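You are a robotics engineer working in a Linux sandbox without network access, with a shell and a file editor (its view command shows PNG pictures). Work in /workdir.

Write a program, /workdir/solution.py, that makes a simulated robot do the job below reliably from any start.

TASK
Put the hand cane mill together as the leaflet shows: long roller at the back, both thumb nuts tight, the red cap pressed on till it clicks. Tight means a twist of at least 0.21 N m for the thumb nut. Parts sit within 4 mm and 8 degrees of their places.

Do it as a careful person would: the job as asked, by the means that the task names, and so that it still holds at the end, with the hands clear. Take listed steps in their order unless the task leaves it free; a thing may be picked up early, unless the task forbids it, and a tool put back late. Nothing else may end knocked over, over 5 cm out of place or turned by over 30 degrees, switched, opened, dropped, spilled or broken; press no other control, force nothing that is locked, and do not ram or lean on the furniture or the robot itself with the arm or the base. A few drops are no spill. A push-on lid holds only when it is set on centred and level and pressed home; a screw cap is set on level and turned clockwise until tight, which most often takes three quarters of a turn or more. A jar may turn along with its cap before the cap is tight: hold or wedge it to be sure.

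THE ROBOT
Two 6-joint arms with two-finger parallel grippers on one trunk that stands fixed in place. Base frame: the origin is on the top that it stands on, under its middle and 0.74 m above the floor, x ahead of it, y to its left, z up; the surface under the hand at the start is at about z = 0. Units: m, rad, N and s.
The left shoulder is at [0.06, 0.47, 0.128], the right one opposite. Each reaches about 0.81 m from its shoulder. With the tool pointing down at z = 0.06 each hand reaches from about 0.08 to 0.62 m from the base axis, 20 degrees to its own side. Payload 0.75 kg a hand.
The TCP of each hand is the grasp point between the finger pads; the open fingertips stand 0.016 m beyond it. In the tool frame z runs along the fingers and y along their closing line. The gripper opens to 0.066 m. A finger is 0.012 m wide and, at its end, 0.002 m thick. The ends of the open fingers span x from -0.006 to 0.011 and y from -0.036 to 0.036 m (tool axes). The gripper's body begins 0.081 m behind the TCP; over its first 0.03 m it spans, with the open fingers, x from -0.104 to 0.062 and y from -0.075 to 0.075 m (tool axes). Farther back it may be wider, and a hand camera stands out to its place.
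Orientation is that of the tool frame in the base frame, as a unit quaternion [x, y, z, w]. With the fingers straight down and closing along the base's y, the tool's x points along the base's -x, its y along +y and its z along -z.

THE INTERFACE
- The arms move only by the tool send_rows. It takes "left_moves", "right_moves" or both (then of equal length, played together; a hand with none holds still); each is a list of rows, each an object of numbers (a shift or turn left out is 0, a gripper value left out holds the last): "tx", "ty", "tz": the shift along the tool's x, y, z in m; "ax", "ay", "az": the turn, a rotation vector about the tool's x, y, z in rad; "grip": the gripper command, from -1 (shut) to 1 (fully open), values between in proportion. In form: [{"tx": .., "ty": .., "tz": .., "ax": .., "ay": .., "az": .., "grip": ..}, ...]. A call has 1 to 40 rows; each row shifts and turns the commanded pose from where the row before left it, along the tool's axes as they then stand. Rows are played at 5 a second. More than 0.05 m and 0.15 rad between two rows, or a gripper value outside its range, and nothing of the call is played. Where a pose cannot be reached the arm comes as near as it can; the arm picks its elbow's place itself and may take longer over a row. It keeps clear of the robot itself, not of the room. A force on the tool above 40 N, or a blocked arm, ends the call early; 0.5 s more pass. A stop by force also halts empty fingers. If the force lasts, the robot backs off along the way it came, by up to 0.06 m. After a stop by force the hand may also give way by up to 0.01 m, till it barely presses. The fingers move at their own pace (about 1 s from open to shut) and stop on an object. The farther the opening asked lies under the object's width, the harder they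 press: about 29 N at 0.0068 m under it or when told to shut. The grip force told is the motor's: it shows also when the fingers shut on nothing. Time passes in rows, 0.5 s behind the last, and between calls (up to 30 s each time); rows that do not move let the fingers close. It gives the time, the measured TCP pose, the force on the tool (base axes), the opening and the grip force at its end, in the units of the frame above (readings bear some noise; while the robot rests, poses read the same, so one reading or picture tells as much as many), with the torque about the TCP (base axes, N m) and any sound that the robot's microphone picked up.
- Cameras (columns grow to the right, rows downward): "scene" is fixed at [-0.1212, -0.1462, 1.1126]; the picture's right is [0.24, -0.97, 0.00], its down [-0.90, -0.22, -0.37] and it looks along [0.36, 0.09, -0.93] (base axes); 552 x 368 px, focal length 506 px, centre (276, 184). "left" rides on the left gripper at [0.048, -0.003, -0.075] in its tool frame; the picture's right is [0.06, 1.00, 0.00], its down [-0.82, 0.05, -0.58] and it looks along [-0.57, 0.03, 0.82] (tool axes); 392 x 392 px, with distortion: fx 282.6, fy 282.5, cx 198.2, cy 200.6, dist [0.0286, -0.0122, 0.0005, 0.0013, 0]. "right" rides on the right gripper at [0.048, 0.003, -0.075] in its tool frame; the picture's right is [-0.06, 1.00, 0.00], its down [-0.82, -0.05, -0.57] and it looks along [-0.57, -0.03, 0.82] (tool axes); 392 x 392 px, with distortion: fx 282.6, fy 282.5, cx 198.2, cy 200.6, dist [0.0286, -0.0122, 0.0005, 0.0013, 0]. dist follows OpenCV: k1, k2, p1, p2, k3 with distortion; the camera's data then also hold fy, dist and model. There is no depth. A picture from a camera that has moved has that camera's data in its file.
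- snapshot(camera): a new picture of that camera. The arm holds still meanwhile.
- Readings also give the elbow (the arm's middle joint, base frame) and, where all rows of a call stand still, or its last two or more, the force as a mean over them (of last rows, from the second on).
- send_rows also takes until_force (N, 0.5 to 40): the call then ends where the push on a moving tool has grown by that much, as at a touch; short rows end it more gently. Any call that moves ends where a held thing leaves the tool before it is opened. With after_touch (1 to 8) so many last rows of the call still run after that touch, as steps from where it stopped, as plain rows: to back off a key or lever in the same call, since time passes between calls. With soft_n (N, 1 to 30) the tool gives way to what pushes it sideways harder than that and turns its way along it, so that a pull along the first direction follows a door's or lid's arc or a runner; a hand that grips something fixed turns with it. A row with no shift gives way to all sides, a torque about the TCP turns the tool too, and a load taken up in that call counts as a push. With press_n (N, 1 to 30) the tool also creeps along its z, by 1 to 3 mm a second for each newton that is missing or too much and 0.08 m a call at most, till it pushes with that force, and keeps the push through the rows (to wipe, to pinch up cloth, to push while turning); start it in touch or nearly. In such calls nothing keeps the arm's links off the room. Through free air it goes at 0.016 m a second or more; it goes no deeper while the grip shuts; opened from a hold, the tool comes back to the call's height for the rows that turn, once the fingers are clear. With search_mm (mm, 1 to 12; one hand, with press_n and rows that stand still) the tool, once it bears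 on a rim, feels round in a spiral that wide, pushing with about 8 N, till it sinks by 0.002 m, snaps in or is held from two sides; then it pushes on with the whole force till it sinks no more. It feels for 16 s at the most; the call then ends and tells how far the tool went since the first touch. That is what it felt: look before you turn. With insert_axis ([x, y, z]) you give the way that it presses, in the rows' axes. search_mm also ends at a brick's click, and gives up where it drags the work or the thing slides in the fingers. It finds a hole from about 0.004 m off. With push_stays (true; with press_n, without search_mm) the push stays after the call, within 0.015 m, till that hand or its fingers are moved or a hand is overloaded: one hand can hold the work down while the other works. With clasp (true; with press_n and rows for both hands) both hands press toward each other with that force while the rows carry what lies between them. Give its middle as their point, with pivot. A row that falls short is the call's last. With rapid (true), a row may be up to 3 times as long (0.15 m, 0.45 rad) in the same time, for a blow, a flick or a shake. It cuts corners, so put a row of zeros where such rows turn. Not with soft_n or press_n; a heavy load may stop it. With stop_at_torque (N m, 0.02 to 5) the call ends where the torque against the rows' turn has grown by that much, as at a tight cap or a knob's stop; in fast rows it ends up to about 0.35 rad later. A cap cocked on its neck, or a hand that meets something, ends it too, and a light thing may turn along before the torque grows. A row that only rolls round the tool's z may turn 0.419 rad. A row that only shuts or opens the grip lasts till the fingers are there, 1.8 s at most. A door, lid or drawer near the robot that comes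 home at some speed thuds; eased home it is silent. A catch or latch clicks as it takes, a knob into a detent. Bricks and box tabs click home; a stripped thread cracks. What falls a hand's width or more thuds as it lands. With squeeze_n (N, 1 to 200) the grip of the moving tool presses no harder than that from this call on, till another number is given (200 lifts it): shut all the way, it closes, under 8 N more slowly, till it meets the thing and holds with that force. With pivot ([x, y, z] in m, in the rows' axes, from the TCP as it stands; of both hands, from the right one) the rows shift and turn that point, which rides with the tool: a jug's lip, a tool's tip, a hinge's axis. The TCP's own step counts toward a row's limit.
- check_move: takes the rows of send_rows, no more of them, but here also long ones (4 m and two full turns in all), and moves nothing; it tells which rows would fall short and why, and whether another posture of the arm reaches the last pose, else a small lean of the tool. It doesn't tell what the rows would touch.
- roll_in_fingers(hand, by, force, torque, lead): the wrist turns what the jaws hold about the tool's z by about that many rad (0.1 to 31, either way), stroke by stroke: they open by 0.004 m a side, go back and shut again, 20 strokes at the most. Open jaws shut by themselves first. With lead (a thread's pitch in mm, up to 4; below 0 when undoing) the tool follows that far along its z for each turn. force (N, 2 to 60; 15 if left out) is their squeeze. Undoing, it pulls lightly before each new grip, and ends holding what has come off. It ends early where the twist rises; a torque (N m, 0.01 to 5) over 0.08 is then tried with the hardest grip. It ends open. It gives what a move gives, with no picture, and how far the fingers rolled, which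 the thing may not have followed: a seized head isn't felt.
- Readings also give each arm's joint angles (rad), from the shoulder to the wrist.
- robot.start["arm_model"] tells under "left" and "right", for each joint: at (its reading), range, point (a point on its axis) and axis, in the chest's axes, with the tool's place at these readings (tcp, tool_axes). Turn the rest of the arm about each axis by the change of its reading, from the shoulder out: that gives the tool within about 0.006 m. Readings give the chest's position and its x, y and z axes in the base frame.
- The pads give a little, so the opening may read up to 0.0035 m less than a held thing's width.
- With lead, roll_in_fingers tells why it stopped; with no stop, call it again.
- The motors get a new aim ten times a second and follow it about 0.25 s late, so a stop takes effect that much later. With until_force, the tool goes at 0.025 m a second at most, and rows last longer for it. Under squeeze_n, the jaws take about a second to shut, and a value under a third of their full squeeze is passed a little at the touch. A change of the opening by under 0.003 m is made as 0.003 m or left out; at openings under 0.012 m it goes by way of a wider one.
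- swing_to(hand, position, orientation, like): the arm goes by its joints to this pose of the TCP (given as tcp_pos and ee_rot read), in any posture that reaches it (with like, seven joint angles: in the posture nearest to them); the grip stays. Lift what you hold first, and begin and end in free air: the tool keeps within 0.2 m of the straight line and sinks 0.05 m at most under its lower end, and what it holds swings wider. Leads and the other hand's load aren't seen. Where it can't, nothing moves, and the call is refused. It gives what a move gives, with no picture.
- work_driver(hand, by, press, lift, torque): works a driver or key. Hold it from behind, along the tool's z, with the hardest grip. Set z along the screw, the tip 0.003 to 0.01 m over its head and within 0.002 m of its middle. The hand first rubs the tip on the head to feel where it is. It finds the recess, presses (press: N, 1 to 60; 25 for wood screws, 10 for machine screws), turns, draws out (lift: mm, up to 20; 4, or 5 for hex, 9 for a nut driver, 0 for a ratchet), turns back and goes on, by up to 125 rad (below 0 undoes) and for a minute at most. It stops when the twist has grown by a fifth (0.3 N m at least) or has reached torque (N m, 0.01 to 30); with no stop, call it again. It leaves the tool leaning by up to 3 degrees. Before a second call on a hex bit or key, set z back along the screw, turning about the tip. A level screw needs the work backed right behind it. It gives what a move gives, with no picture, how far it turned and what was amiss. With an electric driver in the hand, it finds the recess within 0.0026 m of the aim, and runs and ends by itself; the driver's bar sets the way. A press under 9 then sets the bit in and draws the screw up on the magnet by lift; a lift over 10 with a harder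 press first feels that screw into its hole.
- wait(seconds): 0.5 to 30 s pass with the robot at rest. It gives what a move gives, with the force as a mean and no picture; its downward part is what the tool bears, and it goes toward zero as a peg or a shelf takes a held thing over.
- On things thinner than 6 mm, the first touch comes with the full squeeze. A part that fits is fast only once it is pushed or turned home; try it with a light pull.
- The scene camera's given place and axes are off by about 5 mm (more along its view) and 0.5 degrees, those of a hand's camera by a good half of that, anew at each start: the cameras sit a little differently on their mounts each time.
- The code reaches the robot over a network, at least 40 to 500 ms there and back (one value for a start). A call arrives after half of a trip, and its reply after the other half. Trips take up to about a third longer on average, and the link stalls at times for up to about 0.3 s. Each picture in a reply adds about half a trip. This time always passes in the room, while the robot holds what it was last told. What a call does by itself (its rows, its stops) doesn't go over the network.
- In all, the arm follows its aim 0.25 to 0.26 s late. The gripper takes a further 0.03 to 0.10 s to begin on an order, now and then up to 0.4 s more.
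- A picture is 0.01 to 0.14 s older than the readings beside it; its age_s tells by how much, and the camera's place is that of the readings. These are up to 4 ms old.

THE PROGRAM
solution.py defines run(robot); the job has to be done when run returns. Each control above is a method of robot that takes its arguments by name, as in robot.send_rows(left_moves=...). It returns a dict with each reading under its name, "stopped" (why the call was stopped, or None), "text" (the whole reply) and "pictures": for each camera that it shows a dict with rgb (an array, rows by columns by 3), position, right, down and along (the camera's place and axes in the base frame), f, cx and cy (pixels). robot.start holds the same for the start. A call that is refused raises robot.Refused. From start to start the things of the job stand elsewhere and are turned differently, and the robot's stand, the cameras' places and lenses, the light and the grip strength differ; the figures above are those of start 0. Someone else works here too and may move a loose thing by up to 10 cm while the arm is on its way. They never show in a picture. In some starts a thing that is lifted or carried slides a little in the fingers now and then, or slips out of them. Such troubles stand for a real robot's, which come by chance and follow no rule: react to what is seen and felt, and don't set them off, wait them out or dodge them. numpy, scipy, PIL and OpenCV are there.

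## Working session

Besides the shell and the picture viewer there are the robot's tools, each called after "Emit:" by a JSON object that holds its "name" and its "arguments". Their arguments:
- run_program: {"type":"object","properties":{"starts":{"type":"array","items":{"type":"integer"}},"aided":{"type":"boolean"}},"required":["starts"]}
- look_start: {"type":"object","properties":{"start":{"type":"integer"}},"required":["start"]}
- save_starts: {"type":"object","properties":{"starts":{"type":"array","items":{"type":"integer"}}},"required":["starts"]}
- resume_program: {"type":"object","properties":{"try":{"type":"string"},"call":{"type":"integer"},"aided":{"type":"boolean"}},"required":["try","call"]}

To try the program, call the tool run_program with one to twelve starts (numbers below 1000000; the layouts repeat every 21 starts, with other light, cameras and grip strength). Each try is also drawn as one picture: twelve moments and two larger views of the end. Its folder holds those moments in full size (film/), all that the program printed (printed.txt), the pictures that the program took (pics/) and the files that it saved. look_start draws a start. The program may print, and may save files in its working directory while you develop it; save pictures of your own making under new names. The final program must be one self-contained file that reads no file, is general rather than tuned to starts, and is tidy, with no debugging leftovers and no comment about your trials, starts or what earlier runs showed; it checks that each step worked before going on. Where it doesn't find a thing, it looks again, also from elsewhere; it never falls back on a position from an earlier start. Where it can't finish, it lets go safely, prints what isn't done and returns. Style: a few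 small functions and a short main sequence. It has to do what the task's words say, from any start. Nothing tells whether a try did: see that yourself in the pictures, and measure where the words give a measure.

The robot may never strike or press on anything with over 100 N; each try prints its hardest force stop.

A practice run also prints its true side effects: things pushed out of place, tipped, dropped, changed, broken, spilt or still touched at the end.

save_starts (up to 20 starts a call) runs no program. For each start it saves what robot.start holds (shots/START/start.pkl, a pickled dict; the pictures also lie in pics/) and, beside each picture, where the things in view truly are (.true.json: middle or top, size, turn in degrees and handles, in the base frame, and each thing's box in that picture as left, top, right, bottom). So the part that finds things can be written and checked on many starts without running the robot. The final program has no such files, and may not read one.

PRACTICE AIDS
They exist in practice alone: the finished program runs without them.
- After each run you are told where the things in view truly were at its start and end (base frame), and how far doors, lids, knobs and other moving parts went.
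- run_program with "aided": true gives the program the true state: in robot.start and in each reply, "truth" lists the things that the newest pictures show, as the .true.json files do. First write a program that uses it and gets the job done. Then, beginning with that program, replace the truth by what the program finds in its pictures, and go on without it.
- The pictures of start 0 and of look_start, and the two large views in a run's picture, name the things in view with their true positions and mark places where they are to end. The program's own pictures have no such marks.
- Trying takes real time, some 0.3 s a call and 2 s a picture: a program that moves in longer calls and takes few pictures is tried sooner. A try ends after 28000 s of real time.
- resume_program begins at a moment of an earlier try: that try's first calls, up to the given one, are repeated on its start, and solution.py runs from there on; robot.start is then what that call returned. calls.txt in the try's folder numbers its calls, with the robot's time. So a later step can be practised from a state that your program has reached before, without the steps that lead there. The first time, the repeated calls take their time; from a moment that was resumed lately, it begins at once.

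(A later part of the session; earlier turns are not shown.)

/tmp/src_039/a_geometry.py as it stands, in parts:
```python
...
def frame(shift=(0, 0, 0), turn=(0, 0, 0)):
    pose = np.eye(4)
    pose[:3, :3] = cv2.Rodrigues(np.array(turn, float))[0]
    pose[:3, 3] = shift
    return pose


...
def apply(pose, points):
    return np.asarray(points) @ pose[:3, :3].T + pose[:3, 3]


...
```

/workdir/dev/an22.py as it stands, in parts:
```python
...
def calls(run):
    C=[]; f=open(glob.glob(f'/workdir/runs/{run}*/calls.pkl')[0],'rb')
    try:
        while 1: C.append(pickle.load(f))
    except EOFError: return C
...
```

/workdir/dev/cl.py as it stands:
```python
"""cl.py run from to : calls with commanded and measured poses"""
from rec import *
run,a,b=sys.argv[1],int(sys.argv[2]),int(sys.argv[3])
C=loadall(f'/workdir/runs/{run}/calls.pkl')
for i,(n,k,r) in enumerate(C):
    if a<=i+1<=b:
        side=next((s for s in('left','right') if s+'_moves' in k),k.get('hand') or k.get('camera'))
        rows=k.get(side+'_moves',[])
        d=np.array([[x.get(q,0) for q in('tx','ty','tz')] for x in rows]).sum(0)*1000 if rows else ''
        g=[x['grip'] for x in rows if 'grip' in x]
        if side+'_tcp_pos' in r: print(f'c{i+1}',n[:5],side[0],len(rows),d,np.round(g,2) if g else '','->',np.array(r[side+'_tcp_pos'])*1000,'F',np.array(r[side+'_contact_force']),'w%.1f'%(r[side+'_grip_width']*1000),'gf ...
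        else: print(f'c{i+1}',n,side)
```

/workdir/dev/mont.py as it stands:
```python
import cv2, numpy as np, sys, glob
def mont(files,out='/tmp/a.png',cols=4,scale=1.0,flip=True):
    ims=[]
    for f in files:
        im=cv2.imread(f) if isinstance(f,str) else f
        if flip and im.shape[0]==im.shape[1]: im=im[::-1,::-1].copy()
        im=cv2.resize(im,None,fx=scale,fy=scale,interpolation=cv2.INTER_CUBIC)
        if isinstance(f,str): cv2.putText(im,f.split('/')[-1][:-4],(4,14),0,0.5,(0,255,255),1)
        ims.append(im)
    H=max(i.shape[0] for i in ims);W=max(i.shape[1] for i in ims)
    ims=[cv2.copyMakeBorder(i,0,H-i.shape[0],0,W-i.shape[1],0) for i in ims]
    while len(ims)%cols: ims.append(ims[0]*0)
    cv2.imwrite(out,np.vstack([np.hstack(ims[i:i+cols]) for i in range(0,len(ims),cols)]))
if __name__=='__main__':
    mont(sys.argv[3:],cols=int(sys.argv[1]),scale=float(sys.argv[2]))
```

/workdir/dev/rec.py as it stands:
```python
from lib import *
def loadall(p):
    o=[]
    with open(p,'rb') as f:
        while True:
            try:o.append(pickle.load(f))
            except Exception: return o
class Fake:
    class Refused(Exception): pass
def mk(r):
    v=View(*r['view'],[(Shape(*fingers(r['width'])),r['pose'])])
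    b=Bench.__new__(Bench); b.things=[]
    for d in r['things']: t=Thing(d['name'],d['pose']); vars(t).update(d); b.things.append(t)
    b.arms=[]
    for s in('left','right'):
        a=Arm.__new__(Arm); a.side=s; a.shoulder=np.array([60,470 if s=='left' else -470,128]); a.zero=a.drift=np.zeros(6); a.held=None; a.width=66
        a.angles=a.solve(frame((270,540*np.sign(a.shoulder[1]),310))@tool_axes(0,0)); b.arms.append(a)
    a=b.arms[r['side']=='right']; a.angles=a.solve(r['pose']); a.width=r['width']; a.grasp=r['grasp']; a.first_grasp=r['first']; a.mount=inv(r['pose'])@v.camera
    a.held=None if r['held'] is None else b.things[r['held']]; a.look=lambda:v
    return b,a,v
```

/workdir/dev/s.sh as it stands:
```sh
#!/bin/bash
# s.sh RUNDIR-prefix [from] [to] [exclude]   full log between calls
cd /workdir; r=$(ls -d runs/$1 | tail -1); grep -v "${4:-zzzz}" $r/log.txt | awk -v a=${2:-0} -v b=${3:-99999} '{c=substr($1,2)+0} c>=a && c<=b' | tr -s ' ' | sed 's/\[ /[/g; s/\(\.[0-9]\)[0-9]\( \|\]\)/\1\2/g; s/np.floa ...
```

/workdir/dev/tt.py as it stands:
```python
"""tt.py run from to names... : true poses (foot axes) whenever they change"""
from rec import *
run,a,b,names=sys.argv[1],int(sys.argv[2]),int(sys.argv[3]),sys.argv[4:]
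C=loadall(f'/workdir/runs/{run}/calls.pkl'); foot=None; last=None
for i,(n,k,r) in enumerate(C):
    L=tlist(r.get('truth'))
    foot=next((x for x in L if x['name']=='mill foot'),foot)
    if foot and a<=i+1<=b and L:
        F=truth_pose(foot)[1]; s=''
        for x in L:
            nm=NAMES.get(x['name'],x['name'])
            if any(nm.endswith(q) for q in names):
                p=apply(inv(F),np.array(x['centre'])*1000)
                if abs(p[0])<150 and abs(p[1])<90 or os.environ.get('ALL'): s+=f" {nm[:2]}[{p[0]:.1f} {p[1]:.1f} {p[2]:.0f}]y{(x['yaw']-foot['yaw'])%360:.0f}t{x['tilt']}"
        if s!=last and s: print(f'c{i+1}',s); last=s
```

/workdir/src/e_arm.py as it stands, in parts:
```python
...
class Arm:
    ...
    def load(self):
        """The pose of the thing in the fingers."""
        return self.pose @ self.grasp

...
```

```bash
cd /workdir/dev; export OMP_NUM_THREADS=1 OPENBLAS_NUM_THREADS=1; python3 cl.py 040_start33 1041 1053; cat d.sh; cd ..; dev/d.sh 040_start33 3 0.6 204 205 206 207 227 228; cd dev; ALL=1 python3 tt.py 040_start33 928 945 crank; cat > /tmp/br.py <<'EOF'
from rec import *
for run,cs in (('040_start34',(668,670,672,673,704,706,711,713,715,716,748,756)),('040_start33',(934,936))):
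  C=loadall(f'/workdir/runs/{run}/calls.pkl')
  a=Arm.__new__(Arm); a.shoulder=np.array([60,-470,128])
  for c in cs:
    r=C[c-1][2]; P=frame(np.array(r['right_tcp_pos'])*1000,Rotation.from_quat(r['right_ee_rot']).as_rotvec())
    points = apply(P, [(0, 39, -94), (0, -39, -94), (0, 31, -33), (0, -31, -33)]) - [*a.shoulder[:2], 52]
    print(c,(norm(np.maximum(points, [-np.inf, -np.inf, 0]), axis=1) - [152, 152, 142, 142]),r['right_grip_width'])
import json; print(json.dumps(pickle.load(open(glob.glob('/workdir/shots/1000/start.pkl')[0],'rb'))['arm_model']['right'])[:1500])
EOF
python3 /tmp/br.py 2>&1 || PYTHONPATH=. python3 /tmp/br.py
```

```text
c1041 send_ r 1 [0 0 0] [0.88] -> [ 124.  -270.8  123. ] F [ 0.5 -2.7 -0.9] w61.4 gf 0.0 [ 1.5  -0.27  2.26 -0.25  1.41  2.45]  t2170.7
c1042 send_ r 40 [-174.31  -89.08   90.33]  -> [ 219.8 -447.9   75.9] F [-0.3 -0.7  2.7] w61.4 gf 0.1 [ 0.09 -0.38  2.5   0.04  1.22  0.21]  t2179.4
c1043 snapshot right
c1044 send_ r 1 [0 0 0] [0.27] -> [ 219.5 -447.5   75.1] F [-1.3 -0.5  0.9] w41.5 gf 0.0 [ 0.09 -0.37  2.5   0.04  1.22  0.21]  t2180.9
c1045 send_ r 5 [-1.57 -0.12 10.39]  -> [ 218.5 -446.9   64.6] F [0.7 0.2 2. ] w41.5 gf 0.1 [ 0.1  -0.34  2.52  0.04  1.18  0.21]  t2182.6
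c1046 snapshot right
c1047 send_ r 30 [-8.03 -0.1  39.19]  -> [ 218.7 -447.4   25.1] F [1.7 0.9 3. ] w41.5 gf 0.0 [ 0.09 -0.23  2.59  0.05  0.99  0.19]  t2189.6
c1048 snapshot right
c1049 send_ r 1 [0 0 0] [-1.] -> [ 218.7 -447.5   25.1] F [-2.2 -0.6  8.7] w26.9 gf 29.3 [ 0.09 -0.23  2.59  0.05  0.99  0.18]  t2191.1
c1050 send_ r 18 [  2.43  -0.04 -41.26]  -> [ 219.5 -448.8   59.8] F [ 1.3 -0.3 -4.1] w26.9 gf 29.2 [ 0.09 -0.33  2.53  0.04  1.15  0.19]  t2195.4
c1051 snapshot right
c1052 send_ r 40 [  26.31  233.35 -140.35]  -> [ 340.  -222.6  194.3] F [-4.  -3.1 -2.4] w26.9 gf 28.6 [0.69 0.04 1.63 0.07 1.45 1.54]  t2204.5
c1053 send_ r 31 [253.37   3.02  30.99]  -> [238.6  26.7 192.5] F [-2.4 -6.5 -3.1] w26.9 gf 29.7 [1.19 0.47 1.03 0.09 1.44 2.65]  t2211.4
#!/bin/bash
# usage: d.sh run cols scale n1 n2 ...  (a-b ranges allowed)
cd /workdir; python3 - "$@" 2>/dev/null <<'PY'
import sys,glob,cv2; sys.path.insert(0,'dev')
from mont import mont
r=sorted(glob.glob(f'runs/{sys.argv[1]}*'))[-1]; ns=[]
for a in sys.argv[4:]:
    p=a.split('-'); ns+=range(int(p[0]),int(p[-1])+1)
ims=[cv2.imread(f'{r}/dbg/{n:04d}.jpg') for n in ns]
mont([i for i in ims if i is not None],cols=int(sys.argv[2]),scale=float(sys.argv[3]),flip=False)
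PY
c928  cr[436.6 -28.5 32]y167t0
c937  cr[437.7 -27.6 32]y167t0
c938  cr[436.6 -28.5 32]y167t0
Traceback (most recent call last):
  File "/tmp/br.py", line 1, in <module>
    from rec import *
ModuleNotFoundError: No module named 'rec'Traceback (most recent call last):
  File "/tmp/br.py", line 1, in <module>
    from rec import *
  File "/workdir/dev/rec.py", line 1, in <module>
    from lib import *
  File "/workdir/dev/lib.py", line 3, in <module>
    exec(compile(open(f).read(),f,'exec'),globals())
    ~~~~^^^^^^^^^^^^^^^^^^^^^^^^^^^^^^^^^^^^^^^^^^^^
  File "/workdir/src/a_geometry.py", line 8, in <module>
    import cv2
ModuleNotFoundError: No module named 'cv2'
```

View /tmp/a.png

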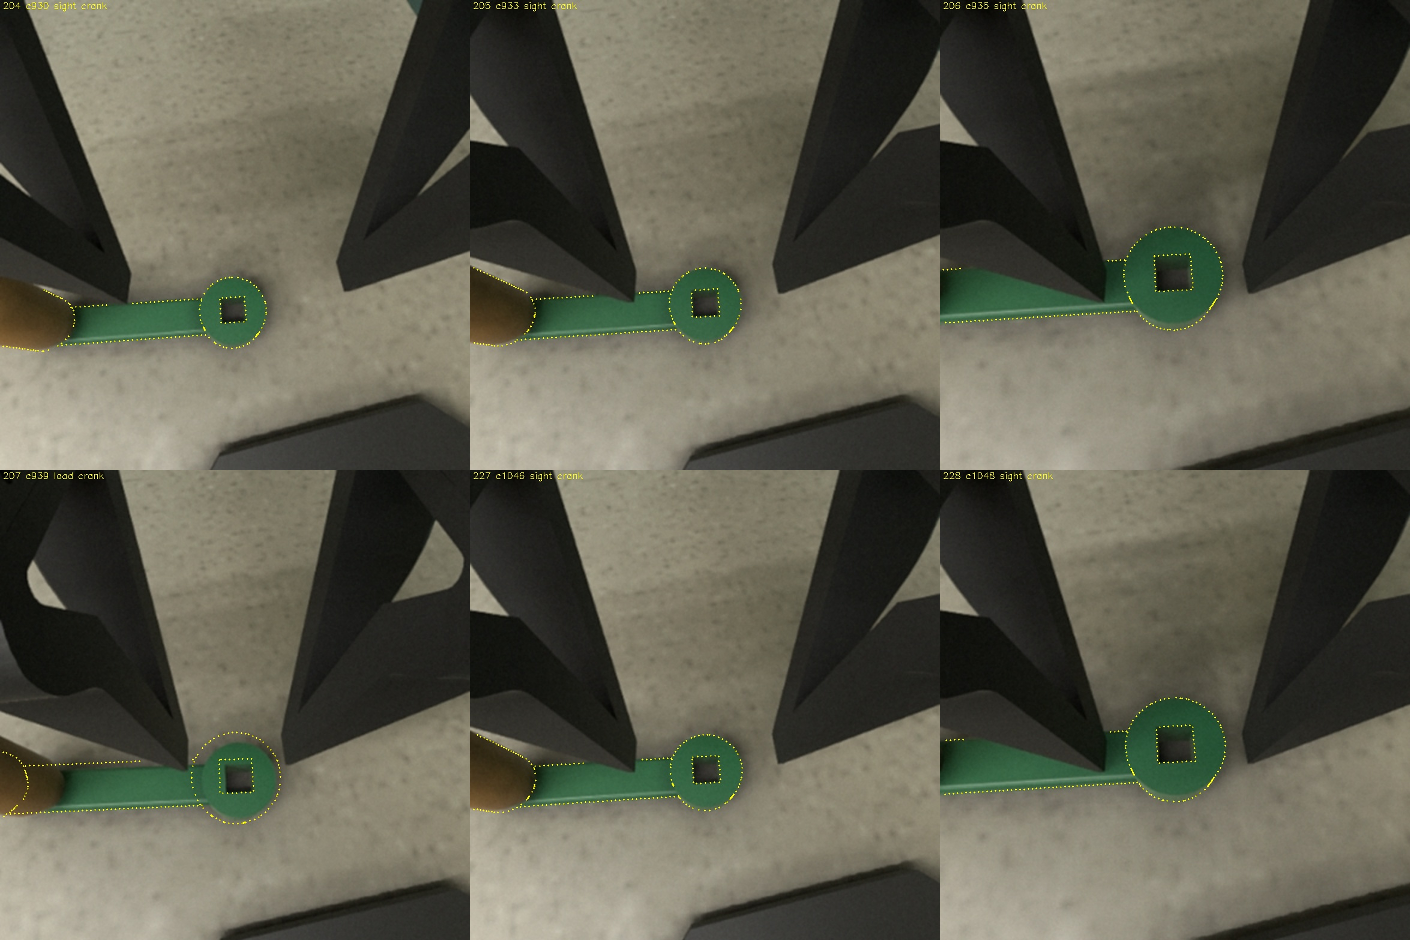

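```bash
cd /workdir/dev; export OMP_NUM_THREADS=1 OPENBLAS_NUM_THREADS=1; cp /tmp/br.py br.py; python3 br.py; cd ..; grep -h "out of reach" runs/03[0-9]*/log.txt runs/04*/log.txt | cut -c1-220 | head -20
```

```text
668 [13.05 19.54  0.8   6.76] 0.0456
670 [12.21 18.41  0.94  6.6 ] 0.0456
672 [12.   17.77  1.31  6.55] 0.0456
673 [10.46 16.51  0.32  5.81] 0.0456
704 [15.65 17.22 -3.57 -2.06] 0.0456
706 [14.59 15.78 -6.23 -5.06] 0.0456
711 [12.74 17.34  1.16  5.37] 0.0456
713 [11.84 16.27  0.84  4.88] 0.0456
715 [12.3  16.14  1.16  4.65] 0.0456
716 [11.35 16.15  0.79  5.16] 0.0456
748 [42.51 38.99  8.98  5.35] 0.0456
756 [27.44 27.93 11.82 12.28] 0.0456
934 [51.2  34.07 35.09 19.44] 0.0418
936 [51.2  34.13 35.14 19.54] 0.0416
{"at": [0.33388, -0.20193, 0.0, 1.6626, -0.00157, 1.69506, 0.33214], "range": [[-3.05433, 3.05433], [-1.81514, 1.22173], [0.0, 0.0], [0.03491, 3.10669], [-3.05433, 3.05433], [-1.8326, 2.19911], [-3.05433, 3.05433]], "point": [[0.06, -0.47, -0.048], [0.06, -0.47, 0.0], [0.06, -0.47, 0.0], [0.0583, -0.4706, 0.3059], [0.2461, -0.4055, 0.3279], [0.34, -0.3729, 0.3388], [0.3387, -0.3735, 0.2341]], "axis": [[0.0, 0.0, 1.0], [-0.3277, 0.9448, 0.0], [0.0, 0.0, 0.0], [-0.3277, 0.9448, 0.0], [0.9391, 0.3257, 0.1099], [-0.3275, 0.9449, -0.0016], [-0.0129, -0.0061, -0.9999]], "slides": [false, false, false, false, false, false, false], "tcp": [0.3375, -0.3741, 0.1391], "tool_axes": [[-0.9999, -0.0006, 0.0121], [-0.0007, 1.0, -0.0061], [-0.0121, -0.0061, -0.9999]]}
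c1008 #250    ROBOT send_rows right hand out of reach, approached as far as the arm can: row 1 (row 1: the arm would meet the robot's body; short by 0.006 m and 0.0 rad)
c671 #168 TROUBLE a pose is out of reach
c672 #168 TROUBLE a pose is out of reach
c1253 #307    ROBOT send_rows left hand out of reach, approached as far as the arm can: row 9 (row 9: joint 5 at its end (1 is at the shoulder); short by 0.004 m and 0.0 rad)
c1256 #307    ROBOT send_rows left hand out of reach, approached as far as the arm can: row 2 (row 2: joint 5 at its end (1 is at the shoulder); short by 0.005 m and 0.0 rad)
c1259 #307    ROBOT send_rows left hand out of reach, approached as far as the arm can: row 2 (row 2: joint 5 at its end (1 is at the shoulder); short by 0.004 m and 0.0 rad)
c1262 #307    ROBOT send_rows left hand out of reach, approached as far as the arm can: row 2 (row 2: joint 5 at its end (1 is at the shoulder); short by 0.004 m and 0.0 rad)
c1265 #307    ROBOT send_rows left hand out of reach, approached as far as the arm can: row 3 (row 3: joint 5 at its end (1 is at the shoulder); short by 0.005 m and 0.0 rad)
c1267 #307    ROBOT send_rows left hand out of reach, approached as far as the arm can: row 2 (row 2: joint 5 at its end (1 is at the shoulder); short by 0.004 m and 0.0 rad)
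c706 #152    ROBOT send_rows right hand out of reach, approached as far as the arm can: row 1 (row 1: the arm would meet the robot's body; short by 0.007 m and 0.0 rad)
c748 #161    ROBOT send_rows right hand out of reach, approached as far as the arm can: row 1 (row 1: the arm would meet the robot's body; short by 0.009 m and 0.0 rad)
```

```bash
cd /workdir; W=200 dev/s.sh 040_start35 214 225 | head; W=200 dev/s.sh 040_start35 915 1000 | head -90; dev/d.sh 040_start34 3 0.6 76 77 82 83 84 91
```

```text
c214 #35 MILL 0.7 477 [-0.7 -0.8 -0.1 0.3 -0.1 0.2]
c214 #36 RESULT bush 0.8 [0.3 1.1 -0.6 -0.0 -0.5 -0.5] [([-40.0, -1.0, 28.0], 211, 0), ([40.0, -1.0, 28.0], 134, 0)]
c214 #36 ===== bush t488 cpu69
c214 #36 PLAN bush left 13.8 lean 24 [498.7 245.4 18. ]
c218 #36 SIGHT bush 0.9 185 [2.2 -2.2 -2.3]
c221 #37 SIGHT bush 0.0 242 [-0.0 0.0 -0.1]
c221 #38 TROUBLE the bush is not where it should be
c915 #209 MILL 0.7 805 [1.0 -0.0 -0.3 0.0 -0.2 0.0]
c915 #210 RESULT crank 0.7 [0.1 0.3 0.8 -1.3 -0.5 0.7] [([-1.0, 60.0, 163.0], 91, 4)]
c915 #210 ===== cap t1753 cpu98
c915 #210 PLAN cap left 15.6 lean 36 [204.9 198.3 8.5 ]
c920 #210 SIGHT cap 0.7 69 [-0.3 2.5 1.0]
c923 #211 SIGHT cap 0.9 79 [-0.0 0.4 -0.3]
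c925 #212 SIGHT cap 0.7 84 [-0.1 0.3 -0.4]
c925 #213 miss [-0.5 0.1 -0.3 -0.1 -0.2 0.3]
c928 #213 LOAD cap 0.8 [0.5 -0.0 1.1 -0.0 1.1 0.1] 20.8
c931 #215 MILL 0.6 589 [-0.2 1.6 2. 0.4 -0.0 0.3]
c931 #215 LOAD cap 0.8 [0.0 -0.0 0.2 0.0 0.0 -0.2] 20.8
c931 #216 SEEN [-2.1 1.9 24.4 -0.6 -0.2 0.1 ]
c932 #216 at [-2.2 -0.0 20.0] F [0.1 -1.3 2.8] strain -inf 0 
c934 #217 MILL 0.7 558 [0.7 0.9 1.0 0.1 0.1 0.0]
c934 #217 LOAD cap 0.7 [0.0 0.0 0.0 -0.0 0.1 0.3] 20.8
c934 #218 SEEN [2.1 -0.0 12.7 -0.0 -1.1 0.1]
c934 #218 at [2.2 0.4 12.7] F [0.4 -2.2 3.3] strain -inf 0 
c935 #218 at [2.2 0.5 12.3 ] F [-0.8 0.7 1.6] strain 0.0 0 
c936 #218 at [2.3 -0.0 12.3] F [0.3 -0.1 2. ] strain 1.5 1.1 
c937 #218 at [2.6 -0.7 12.0] F [0.9 -2. 5. ] strain 5.3 1.9 
c938 #218 at [2.6 -1.3 12.0] F [0.4 -1.4 6. ] strain 7.4 3.0 
c939 #218 stirred 1.2
c939 #218 at [2.5 -0.9 11.9] F [-0.8 2.2 3.7] strain 2.1 0 
c940 #218 at [2.4 -1.0 11.9] F [-0.5 -0.6 5.1] strain 4.6 1.1 
c941 #218 at [2.4 -1.3 11.9] F [0. -0.3 5.3] strain 5.9 2.2 
c942 #218 stirred 1.8
c942 #218 at [2.3 -1.9 11.7] F [0. -2.6 6.4] strain 4.8 0 
c943 #218 at [2.3 -2.0 11.7] F [1. -0.3 6.3] strain 5.8 1.1 
c944 #218 stirred 2.4
c944 #218 at [2.5 -2.5 11.3] F [0.3 0.9 5.2] strain 3.6 0 
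c945 #218 at [2.5 -2.4 11.3] F [0.5 -0.3 5.7] strain 5.2 1.1 
c946 #218 at [2.4 -2.6 11.3] F [0.4 -1.8 7. ] strain 7.6 2.2 
c947 #218 stirred 3
c947 #218 at [0.7 -2.7 8.7] F [-0.4 -0.5 5.5] strain 3.9 0 
c948 #218 at [0.8 -2.6 8.4] F [-0.7 2.4 3.7] strain 2.9 0.8 
c949 #218 at [0.7 -2.6 7.0] F [0.1 0. 4.3] strain 3.2 0.5 
c950 #218 at [0.7 -2.2 6.4] F [-0.3 0.1 7.3] strain 6.7 1.0 
c951 #218 at [0.7 -2.2 6.4] F [-1.2 1.6 8.1] strain 8.6 2.1 
c952 #218 at [0.8 -2.4 6.4] F [-0.1 2.2 8.2] strain 9.8 3.2 
c953 #219 MILL 0.6 566 [-0.7 -0.0 0.0 0.2 0.0 0.1]
c953 #219 alt 0.2 0.7 [-2.4 0.0 4.1 -0. 22.2 0.0]
c953 #219 LOAD cap 0.7 [-2.4 0.0 3.4 0. 21.3 -0.0] 20.8
c953 #220 SEEN [-0.2 -2.0 5.6 20.8 -1.2 -0.1]
c953 #220 TROUBLE the cap has shifted too far in the fingers
c956 #220 LOAD cap 0.8 [0.1 -0.0 -0.5 0.0 5.8 -0.4] 20.8
c958 #221 LOAD cap 0.7 [-0.1 0.0 0.2 -0.0 -0.3 -0.4] 20.8
c959 #222 at [0.4 0.0 9.0] F [-0.2 0.4 3.4] strain -inf 0 
c960 #222 at [1.0 -0.6 8.0] F [-0.1 -0.5 0.8] strain 0.0 0 
c961 #222 at [0.0 0.5 5.4] F [0.4 -1.1 0.5] strain -0.3 0 
c962 #222 at [1.1 0.7 4.7] F [0.7 -0.2 2.4] strain 2.0 0.4 
c963 #222 at [-0.8 -0. 2.4] F [0.3 -0.3 2. ] strain 1.2 0 
c964 #222 at [-0.6 -0.5 2.3] F [-0.3 0.2 1.7] strain 1.9 1.0 
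c965 #222 at [-0.5 -0.4 1.3] F [-0.8 -0.5 2.1] strain 2.4 1.1 
c966 #222 at [-0.7 -0.5 0.6] F [0.6 -0.1 2.7] strain 3.4 1.5 
c967 #222 at [-0.4 -0.9 0.2] F [-1.1 1.4 5.6] strain 7.0 2.2 
c968 #222 at [-0.4 -1.0 0.2] F [-0.4 1.2 5.3] strain 7.8 3.3 
c969 #222 at [-0.3 -1.1 0.2] F [-2.4 2.3 6.3] strain 9.9 4.4 
c972 #222 SIGHT cap 0.2 70 [-2.9 0.2 -0.8]
c972 #223 TROUBLE the cap is not where it should be
c981 #223 CANDIDATE 3.6 [411.6 -55.3 8.5 ] 0
c989 #227 EXAMINE cap [411.6 -55.3 8.5 ] 0.6 143 [412.9 -54.7 7.2] 5
c989 #227 ===== cap t1930 cpu105
c989 #227 PLAN cap right 10.8 lean 12 [412.9 -54.7 7.2]
c992 #227 SIGHT cap 0.5 60 [-0.1 0.0 0.2]
c995 #228 SIGHT cap 0.5 73 [0.2 -0.4 -0.1]
c997 #229 SIGHT cap 0.5 90 [-0.0 -0.1 0.3]
c999 #230 miss [-0.3 0.3 -0.9 0.0 -0.0 0.1 ]
```

View /tmp/a.png

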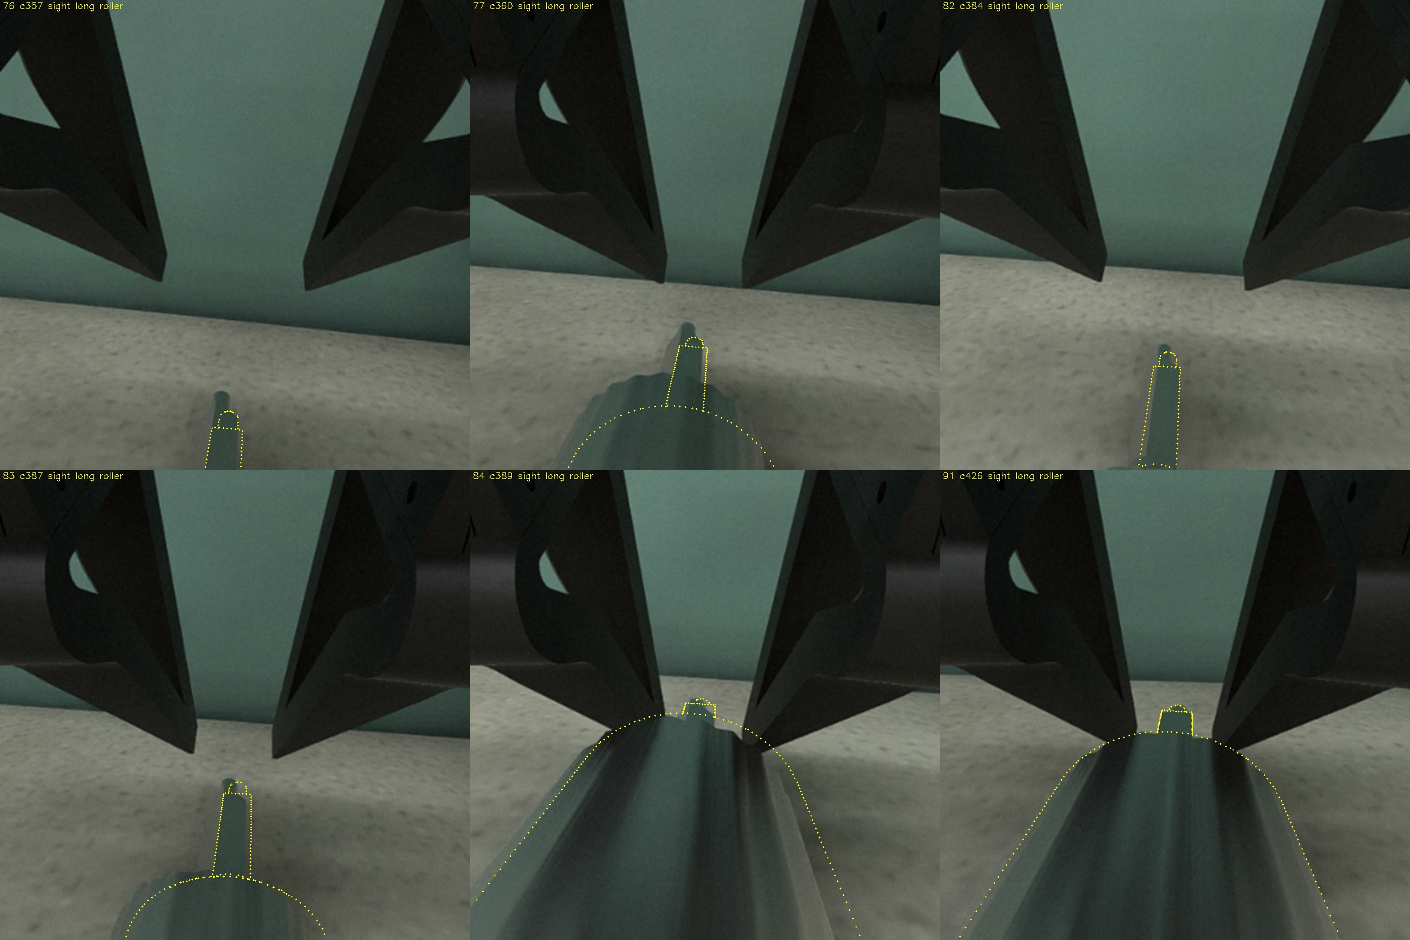

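```bash
cd /workdir; for s in 23 34 35; do grep "stroke\|TIGHTEN\|RANGE" runs/040_start$s/log.txt | cut -c1-170 | tr -s ' ' | head -24; echo; done; cat src/d_vision.py | sed -n 95,184p
```

```text
c645 #139 RANGE -2.75 2.75
c648 #139 stroke 2.7 True 0.06 [-1.5 -0.9 -1. ] [([104.9, 11.4, 122.0], 199, 0)]
c653 #139 stroke 8.2 True 0.02 [0.9 1.7 0.8] [([104.9, 11.4, 121.0], 246, 0)]
c658 #139 stroke 13.6 True 0.02 [ 1. 2.3 -0.3] [([104.9, 11.4, 120.0], 289, 0)]
c663 #139 stroke 19.1 True 0.02 [-0.2 1.1 0.3] [([104.9, 11.4, 119.0], 339, 0)]
c668 #139 stroke 24.6 True 0.0 [1.6 2. 3.5] [([104.9, 11.4, 117.0], 22, 0)]
c673 #139 stroke 28.0 True 0.0 [-0.6 -0.2 2. ] [([104.9, 11.4, 117.0], 193, 0)]
c679 #139 stroke 33.5 True 0.1 [ 1. -0.9 0.1] [([104.9, 11.4, 116.0], 238, 0)]
c686 #139 stroke 38.5 False 0.01 [ 0.7 1.7 -0.3] [([104.9, 11.4, 115.0], 346, 0)]
c692 #139 TIGHTEN [0.39]
c752 #155 RANGE -2.75 2.75
c755 #155 stroke 2.6 True 0.05 [-0.8 2. 4.4] [([-105.5, 9.7, 122.0], 355, 0), ([104.9, 11.4, 115.0], 345, 0)]
c760 #155 stroke 8.1 True 0.05 [ 1.8 -1.6 -0.2] [([-105.5, 9.7, 121.0], 44, 0), ([104.9, 11.4, 115.0], 345, 0)]
c765 #155 stroke 13.6 True 0.02 [ 1.1 -1.8 -0.2] [([-105.5, 9.7, 120.0], 91, 0), ([104.9, 11.4, 115.0], 345, 0)]
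c770 #155 stroke 19.1 True 0.0 [ 1.9 -2. 0.5] [([-105.5, 9.7, 119.0], 138, 0), ([104.9, 11.4, 115.0], 345, 0)]
c775 #155 stroke 24.5 True 0.01 [0. 0.7 0.3] [([-105.5, 9.7, 118.0], 188, 0), ([104.9, 11.4, 115.0], 345, 0)]
c780 #155 stroke 28.0 True 0.04 [-3. 2.6 4.5] [([-105.5, 9.7, 117.0], 350, 0), ([104.9, 11.4, 115.0], 345, 0)]
c786 #155 stroke 33.5 True 0.05 [ 0.3 -0.6 0.7] [([-105.5, 9.7, 116.0], 39, 0), ([104.9, 11.4, 115.0], 345, 0)]
c793 #155 stroke 38.3 False 0.05 [ 0.8 -1.2 3.3] [([-105.5, 9.7, 115.0], 125, 0), ([104.9, 11.4, 115.0], 345, 0)]
c796 #155 TIGHTEN [0.3 0.4]

c808 #177 RANGE -2.75 2.75
c811 #177 stroke 2.7 True -0.02 [-1. 6.2 -1.2] [([-105.4, 10.7, 122.0], 95, 0)]
c816 #177 stroke 8.1 True 0.06 [-0.3 0.2 -0.1] [([-105.4, 10.7, 121.0], 142, 0)]
c821 #177 stroke 13.6 True 0.04 [0.5 0.5 0.8] [([-105.4, 10.7, 120.0], 187, 0)]
c826 #177 stroke 19.1 True 0.1 [ 0.1 1. -1.2] [([-105.4, 10.7, 119.0], 235, 0)]
c831 #177 stroke 24.6 True 0.04 [-0.3 0.1 1.6] [([-105.4, 10.7, 117.0], 280, 0)]
c836 #177 stroke 28.0 True 0.06 [-0.2 3.8 0.2] [([-105.4, 10.7, 117.0], 85, 0)]
c842 #177 stroke 33.5 True 0.05 [0.8 0.6 0.1] [([-105.4, 10.7, 116.0], 130, 0)]
c849 #177 stroke 38.0 False -0.01 [-0.6 -0.3 0.2] [([-105.4, 10.7, 115.0], 242, 0)]
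c853 #177 TIGHTEN [0.29 0.33 0.39]
c915 #195 RANGE -2.75 2.75
c918 #195 stroke 2.8 True 0.04 [1.6 4.1 0.4] [([-105.4, 10.7, 115.0], 237, 0)]
c923 #195 stroke 8.2 True 0.01 [ 0.3 -0.5 0.4] [([-105.4, 10.7, 115.0], 237, 0)]
c928 #195 stroke 13.7 True 0.07 [-0.4 -0.4 0.3] [([-105.4, 10.7, 115.0], 237, 0)]
c933 #195 stroke 19.2 True 0.1 [-0.6 -1. 0.2] [([-105.4, 10.7, 115.0], 237, 0)]
c938 #195 stroke 24.7 True 0.03 [-1.6 -1.1 0.2] [([-105.4, 10.7, 115.0], 237, 0)]
c943 #195 stroke 28.0 True 0.01 [-0.9 -0.1 -0.4] [([-105.4, 10.7, 115.0], 237, 0)]
c949 #195 stroke 33.5 True 0.06 [ 0.8 2.5 -0.3] [([-105.4, 10.7, 115.0], 237, 0)]
c956 #195 stroke 37.9 False 0.04 [ 1. -0.4 -2.4] [([-105.4, 10.7, 115.0], 237, 0)]
c958 #195 TIGHTEN [0.37]

c630 #149 RANGE -2.75 2.75
c633 #149 stroke 2.9 True 0.02 [-1.4 -1.8 6.5] []
c638 #149 stroke 8.3 True 0.01 [ 0.1 0.2 -0.2] []
c643 #149 stroke 13.8 True 0.03 [ 0.4 1.1 -0.2] []
c648 #149 stroke 19.3 True 0.04 [0.3 2.5 0.2] []
c653 #149 stroke 24.8 True 0.04 [ 0.9 1.1 -0.1] []
c658 #149 stroke 28.0 True 0.06 [-2.8 -2.5 4.7] []
c664 #149 stroke 33.5 True 0.06 [ 1.1 0.8 -0.6] []
c671 #149 stroke 38.0 False 0.04 [ 0.8 1.9 -0.1] []
c675 #149 TIGHTEN [0.24 0.31 0.41]
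c707 #161 RANGE -2.75 2.75
c710 #161 stroke 2.9 True 0.05 [ 1.2 6.3 -2.8] [([105.0, 12.0, 122.0], 283, 0)]
c715 #161 stroke 8.4 True 0.01 [-0.2 -0.6 -0.3] [([105.0, 12.0, 121.0], 328, 0)]
c720 #161 stroke 13.9 True 0.01 [-1.4 -2.3 -0.3] [([105.0, 12.0, 120.0], 15, 0)]
c725 #161 stroke 19.4 True -0.02 [0.7 2.2 0.2] [([105.0, 12.0, 119.0], 62, 0)]
c730 #161 stroke 24.8 True 0.02 [-1. -0.9 0. ] [([105.0, 12.0, 117.0], 107, 0)]
c735 #161 stroke 28.0 True 0.01 [1.4 2.7 0.7] [([105.0, 12.0, 117.0], 288, 0)]
c741 #161 stroke 33.5 True 0.03 [1.1 5.2 1.3] [([105.0, 12.0, 116.0], 335, 0)]
c748 #161 stroke 37.9 False 0.12 [ 0.8 0. -0.6] [([105.0, 12.0, 115.0], 83, 0)]
c751 #161 TIGHTEN [0.34 0.37]

        """For each pixel and cue, the direction of the edge there as x and y; without a cue, its angle is doubled."""
        if blur != self.blur:
            soft = np.log(self.softened(0.8) + 0.06)
            steps = cv2.Sobel(soft, -1, 1, 0, scale=0.25) + 1j * cv2.Sobel(soft, -1, 0, 1, scale=0.25)
            signed = steps @ unit(COLOUR_STEPS[1:]).T
            energy = length(abs(steps))[..., None] ** 2
            layers = np.dstack([(steps ** 2).sum(2, keepdims=True) / (energy + FAINT ** 2),
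                                signed * abs(signed) / (0.93 * abs(signed) ** 2 + 0.07 * energy + FAINT ** 2)])
            layers = cv2.GaussianBlur((layers * self.free[..., None]).astype(np.complex64).view(np.float32), (0, 0), blur)
            layers[[0, -1]] = layers[:, [0, -1]] = 0
            self.blur, self.field = blur, (127 * layers).astype(np.int8).reshape(*layers.shape[:2], -1, 2)
        return self.field

    def support(self, pixels, normals, cues, blur):
        """Up to 1 where the picture has edges of the given kinds and directions; about 0 on chance ones."""
        x, y = np.moveaxis(np.clip(pixels + 0.5, 0, self.size - 1).astype(int), -1, 0)
        wanted = (normals @ [1, 1j]) ** np.where(cues > 0, 1, 2) / 127
        found = self.directions(blur)[y, x, cues]
        return found[..., 0] * wanted.real + found[..., 1] * wanted.imag

    @cached_property
    def tints(self):
        """For each of the tints, the pixels that have it, with small holes filled."""
        soft = np.log(self.softened(1.3) + 0.03)
        return {tint: cv2.morphologyEx(np.uint8(soft @ COLOUR_STEPS[tint] > least) * self.free, cv2.MORPH_CLOSE, np.ones((19, 19)))
                for tint, least in ((GREEN, 0.25), (BRASS, 0.45), (RED, 0.9))}

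    def nearest_edges(self, pixels, normals, cues, span):
        """Offsets of the likeliest edges along the normals, and weights from 0 to 1."""
        contrast = self.contrast(pixels, normals, cues, span)
        a, b, c = contrast[:, :-2], contrast[:, 1:-1], contrast[:, 2:]
        offsets = np.arange(-span, span + 1) + np.clip(0.5 * (a - c) / np.minimum(a - 2 * b + c, -1e-6), -0.5, 0.5)
        strength = b * ((b >= a) & (b > c))
        best = np.arange(len(b)), (np.sqrt(strength) * np.exp(-0.8 * (offsets / span) ** 2)).argmax(1)
        return offsets[best], np.clip((strength[best] - 0.04) / 0.1, 0, 1)


def search(view, shape, pose, moves, count, screens=()):
    """The poses, among moves @ pose, at which the shape's outline meets the most edges."""
    points, _, _, normals, cues = view.edges(shape, pose, screens, 5)
    if len(points) < 8:
        return [pose]
    moved = points @ moves[:, :3, :3].transpose(0, 2, 1) + moves[:, None, :3, 3]
    scores = view.support(view.pixels(moved), normals, cues, 1).mean(1)
    return moves[np.argsort(-scores)[:count]] @ pose


def slide(view, shape, pose, span, screens=()):
    """Shifts the pose across the picture to where its outline meets the most edges."""
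    points, _, pixels, normals, cues = view.edges(shape, pose, screens, 4)
    if len(points) < 10:
        return pose
    reach = int(1.42 * span) + 1
    support = cv2.GaussianBlur(np.tanh(5 * view.contrast(pixels, normals, cues, reach)), (7, 1), 1)
    shifts = np.mgrid[-span:span + 1, -span:span + 1].reshape(2, -1).T
    columns = np.round(normals @ shifts.T).astype(int) + reach + 1
    score = np.take_along_axis(support, columns, 1).mean(0) - 0.03 * (norm(shifts, axis=1) / span) ** 2
    was, now = view.rays([pixels.mean(0), pixels.mean(0) + shifts[score.argmax()]])
    return frame((now - was) * norm(points.mean(0) - view.camera[:3, 3])) @ pose


def fit(views, shape, guess, sigma, about=None, start=None, spans=(5, 3, 2, 2), screens=()):
    """Fits a shape's edges to the views. The guess holds within sigma (three shifts and turns of frame about)."""
    about = frame(guess[:3, 3]) if about is None else about
    grip, pose = inv(guess) @ about, guess if start is None else start
    prior = np.diag(1 / np.array(sigma, float) ** 2)
    for span in spans:
        here, rows = pose @ grip, []
        for view in views:
            points, inward, pixels, normals, cues = view.edges(shape, pose, screens)
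            if len(points):
                offsets, weights = view.nearest_edges(pixels, normals, cues, span)
                gain = ((view.pixels(points + 0.1 * inward) - pixels) * normals).sum(1) / 0.1
                pull = gain[:, None] * inward @ here[:3, :3]
                rows.append(np.c_[pull, np.cross(apply(inv(here), points), pull), offsets, weights, 0.6 + 0.2 * abs(gain)])
        if sum(map(len, rows)) < 10:
            return Fit(pose, 0, 0)
        rows, step = np.vstack(rows), np.zeros(6)
        slopes, (offsets, weights, slack) = rows[:, :6], rows[:, 6:].T
        for scale in np.array([0.6, 0.35, 0.25, 0.25]) * span:
            trust = 0.25 * weights / (scale + (offsets - slopes @ step) ** 2 / scale) ** 2
            step = np.linalg.solve(slopes.T @ (trust[:, None] * slopes) + prior,
                                   slopes.T @ (trust * offsets) - prior @ gap(about, here))
        pose = here @ nudge(step) @ inv(grip)
    return Fit(pose, np.mean(weights * (abs(offsets - slopes @ step) < slack)), len(rows))


def refit(view, shape, guess, span, sigma, screens):
    """Fits a shape to one view, in which it may be up to span pixels from the guess."""
    return fit([view], shape, guess, sigma, start=slide(view, shape, guess, span, screens), screens=screens)
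```

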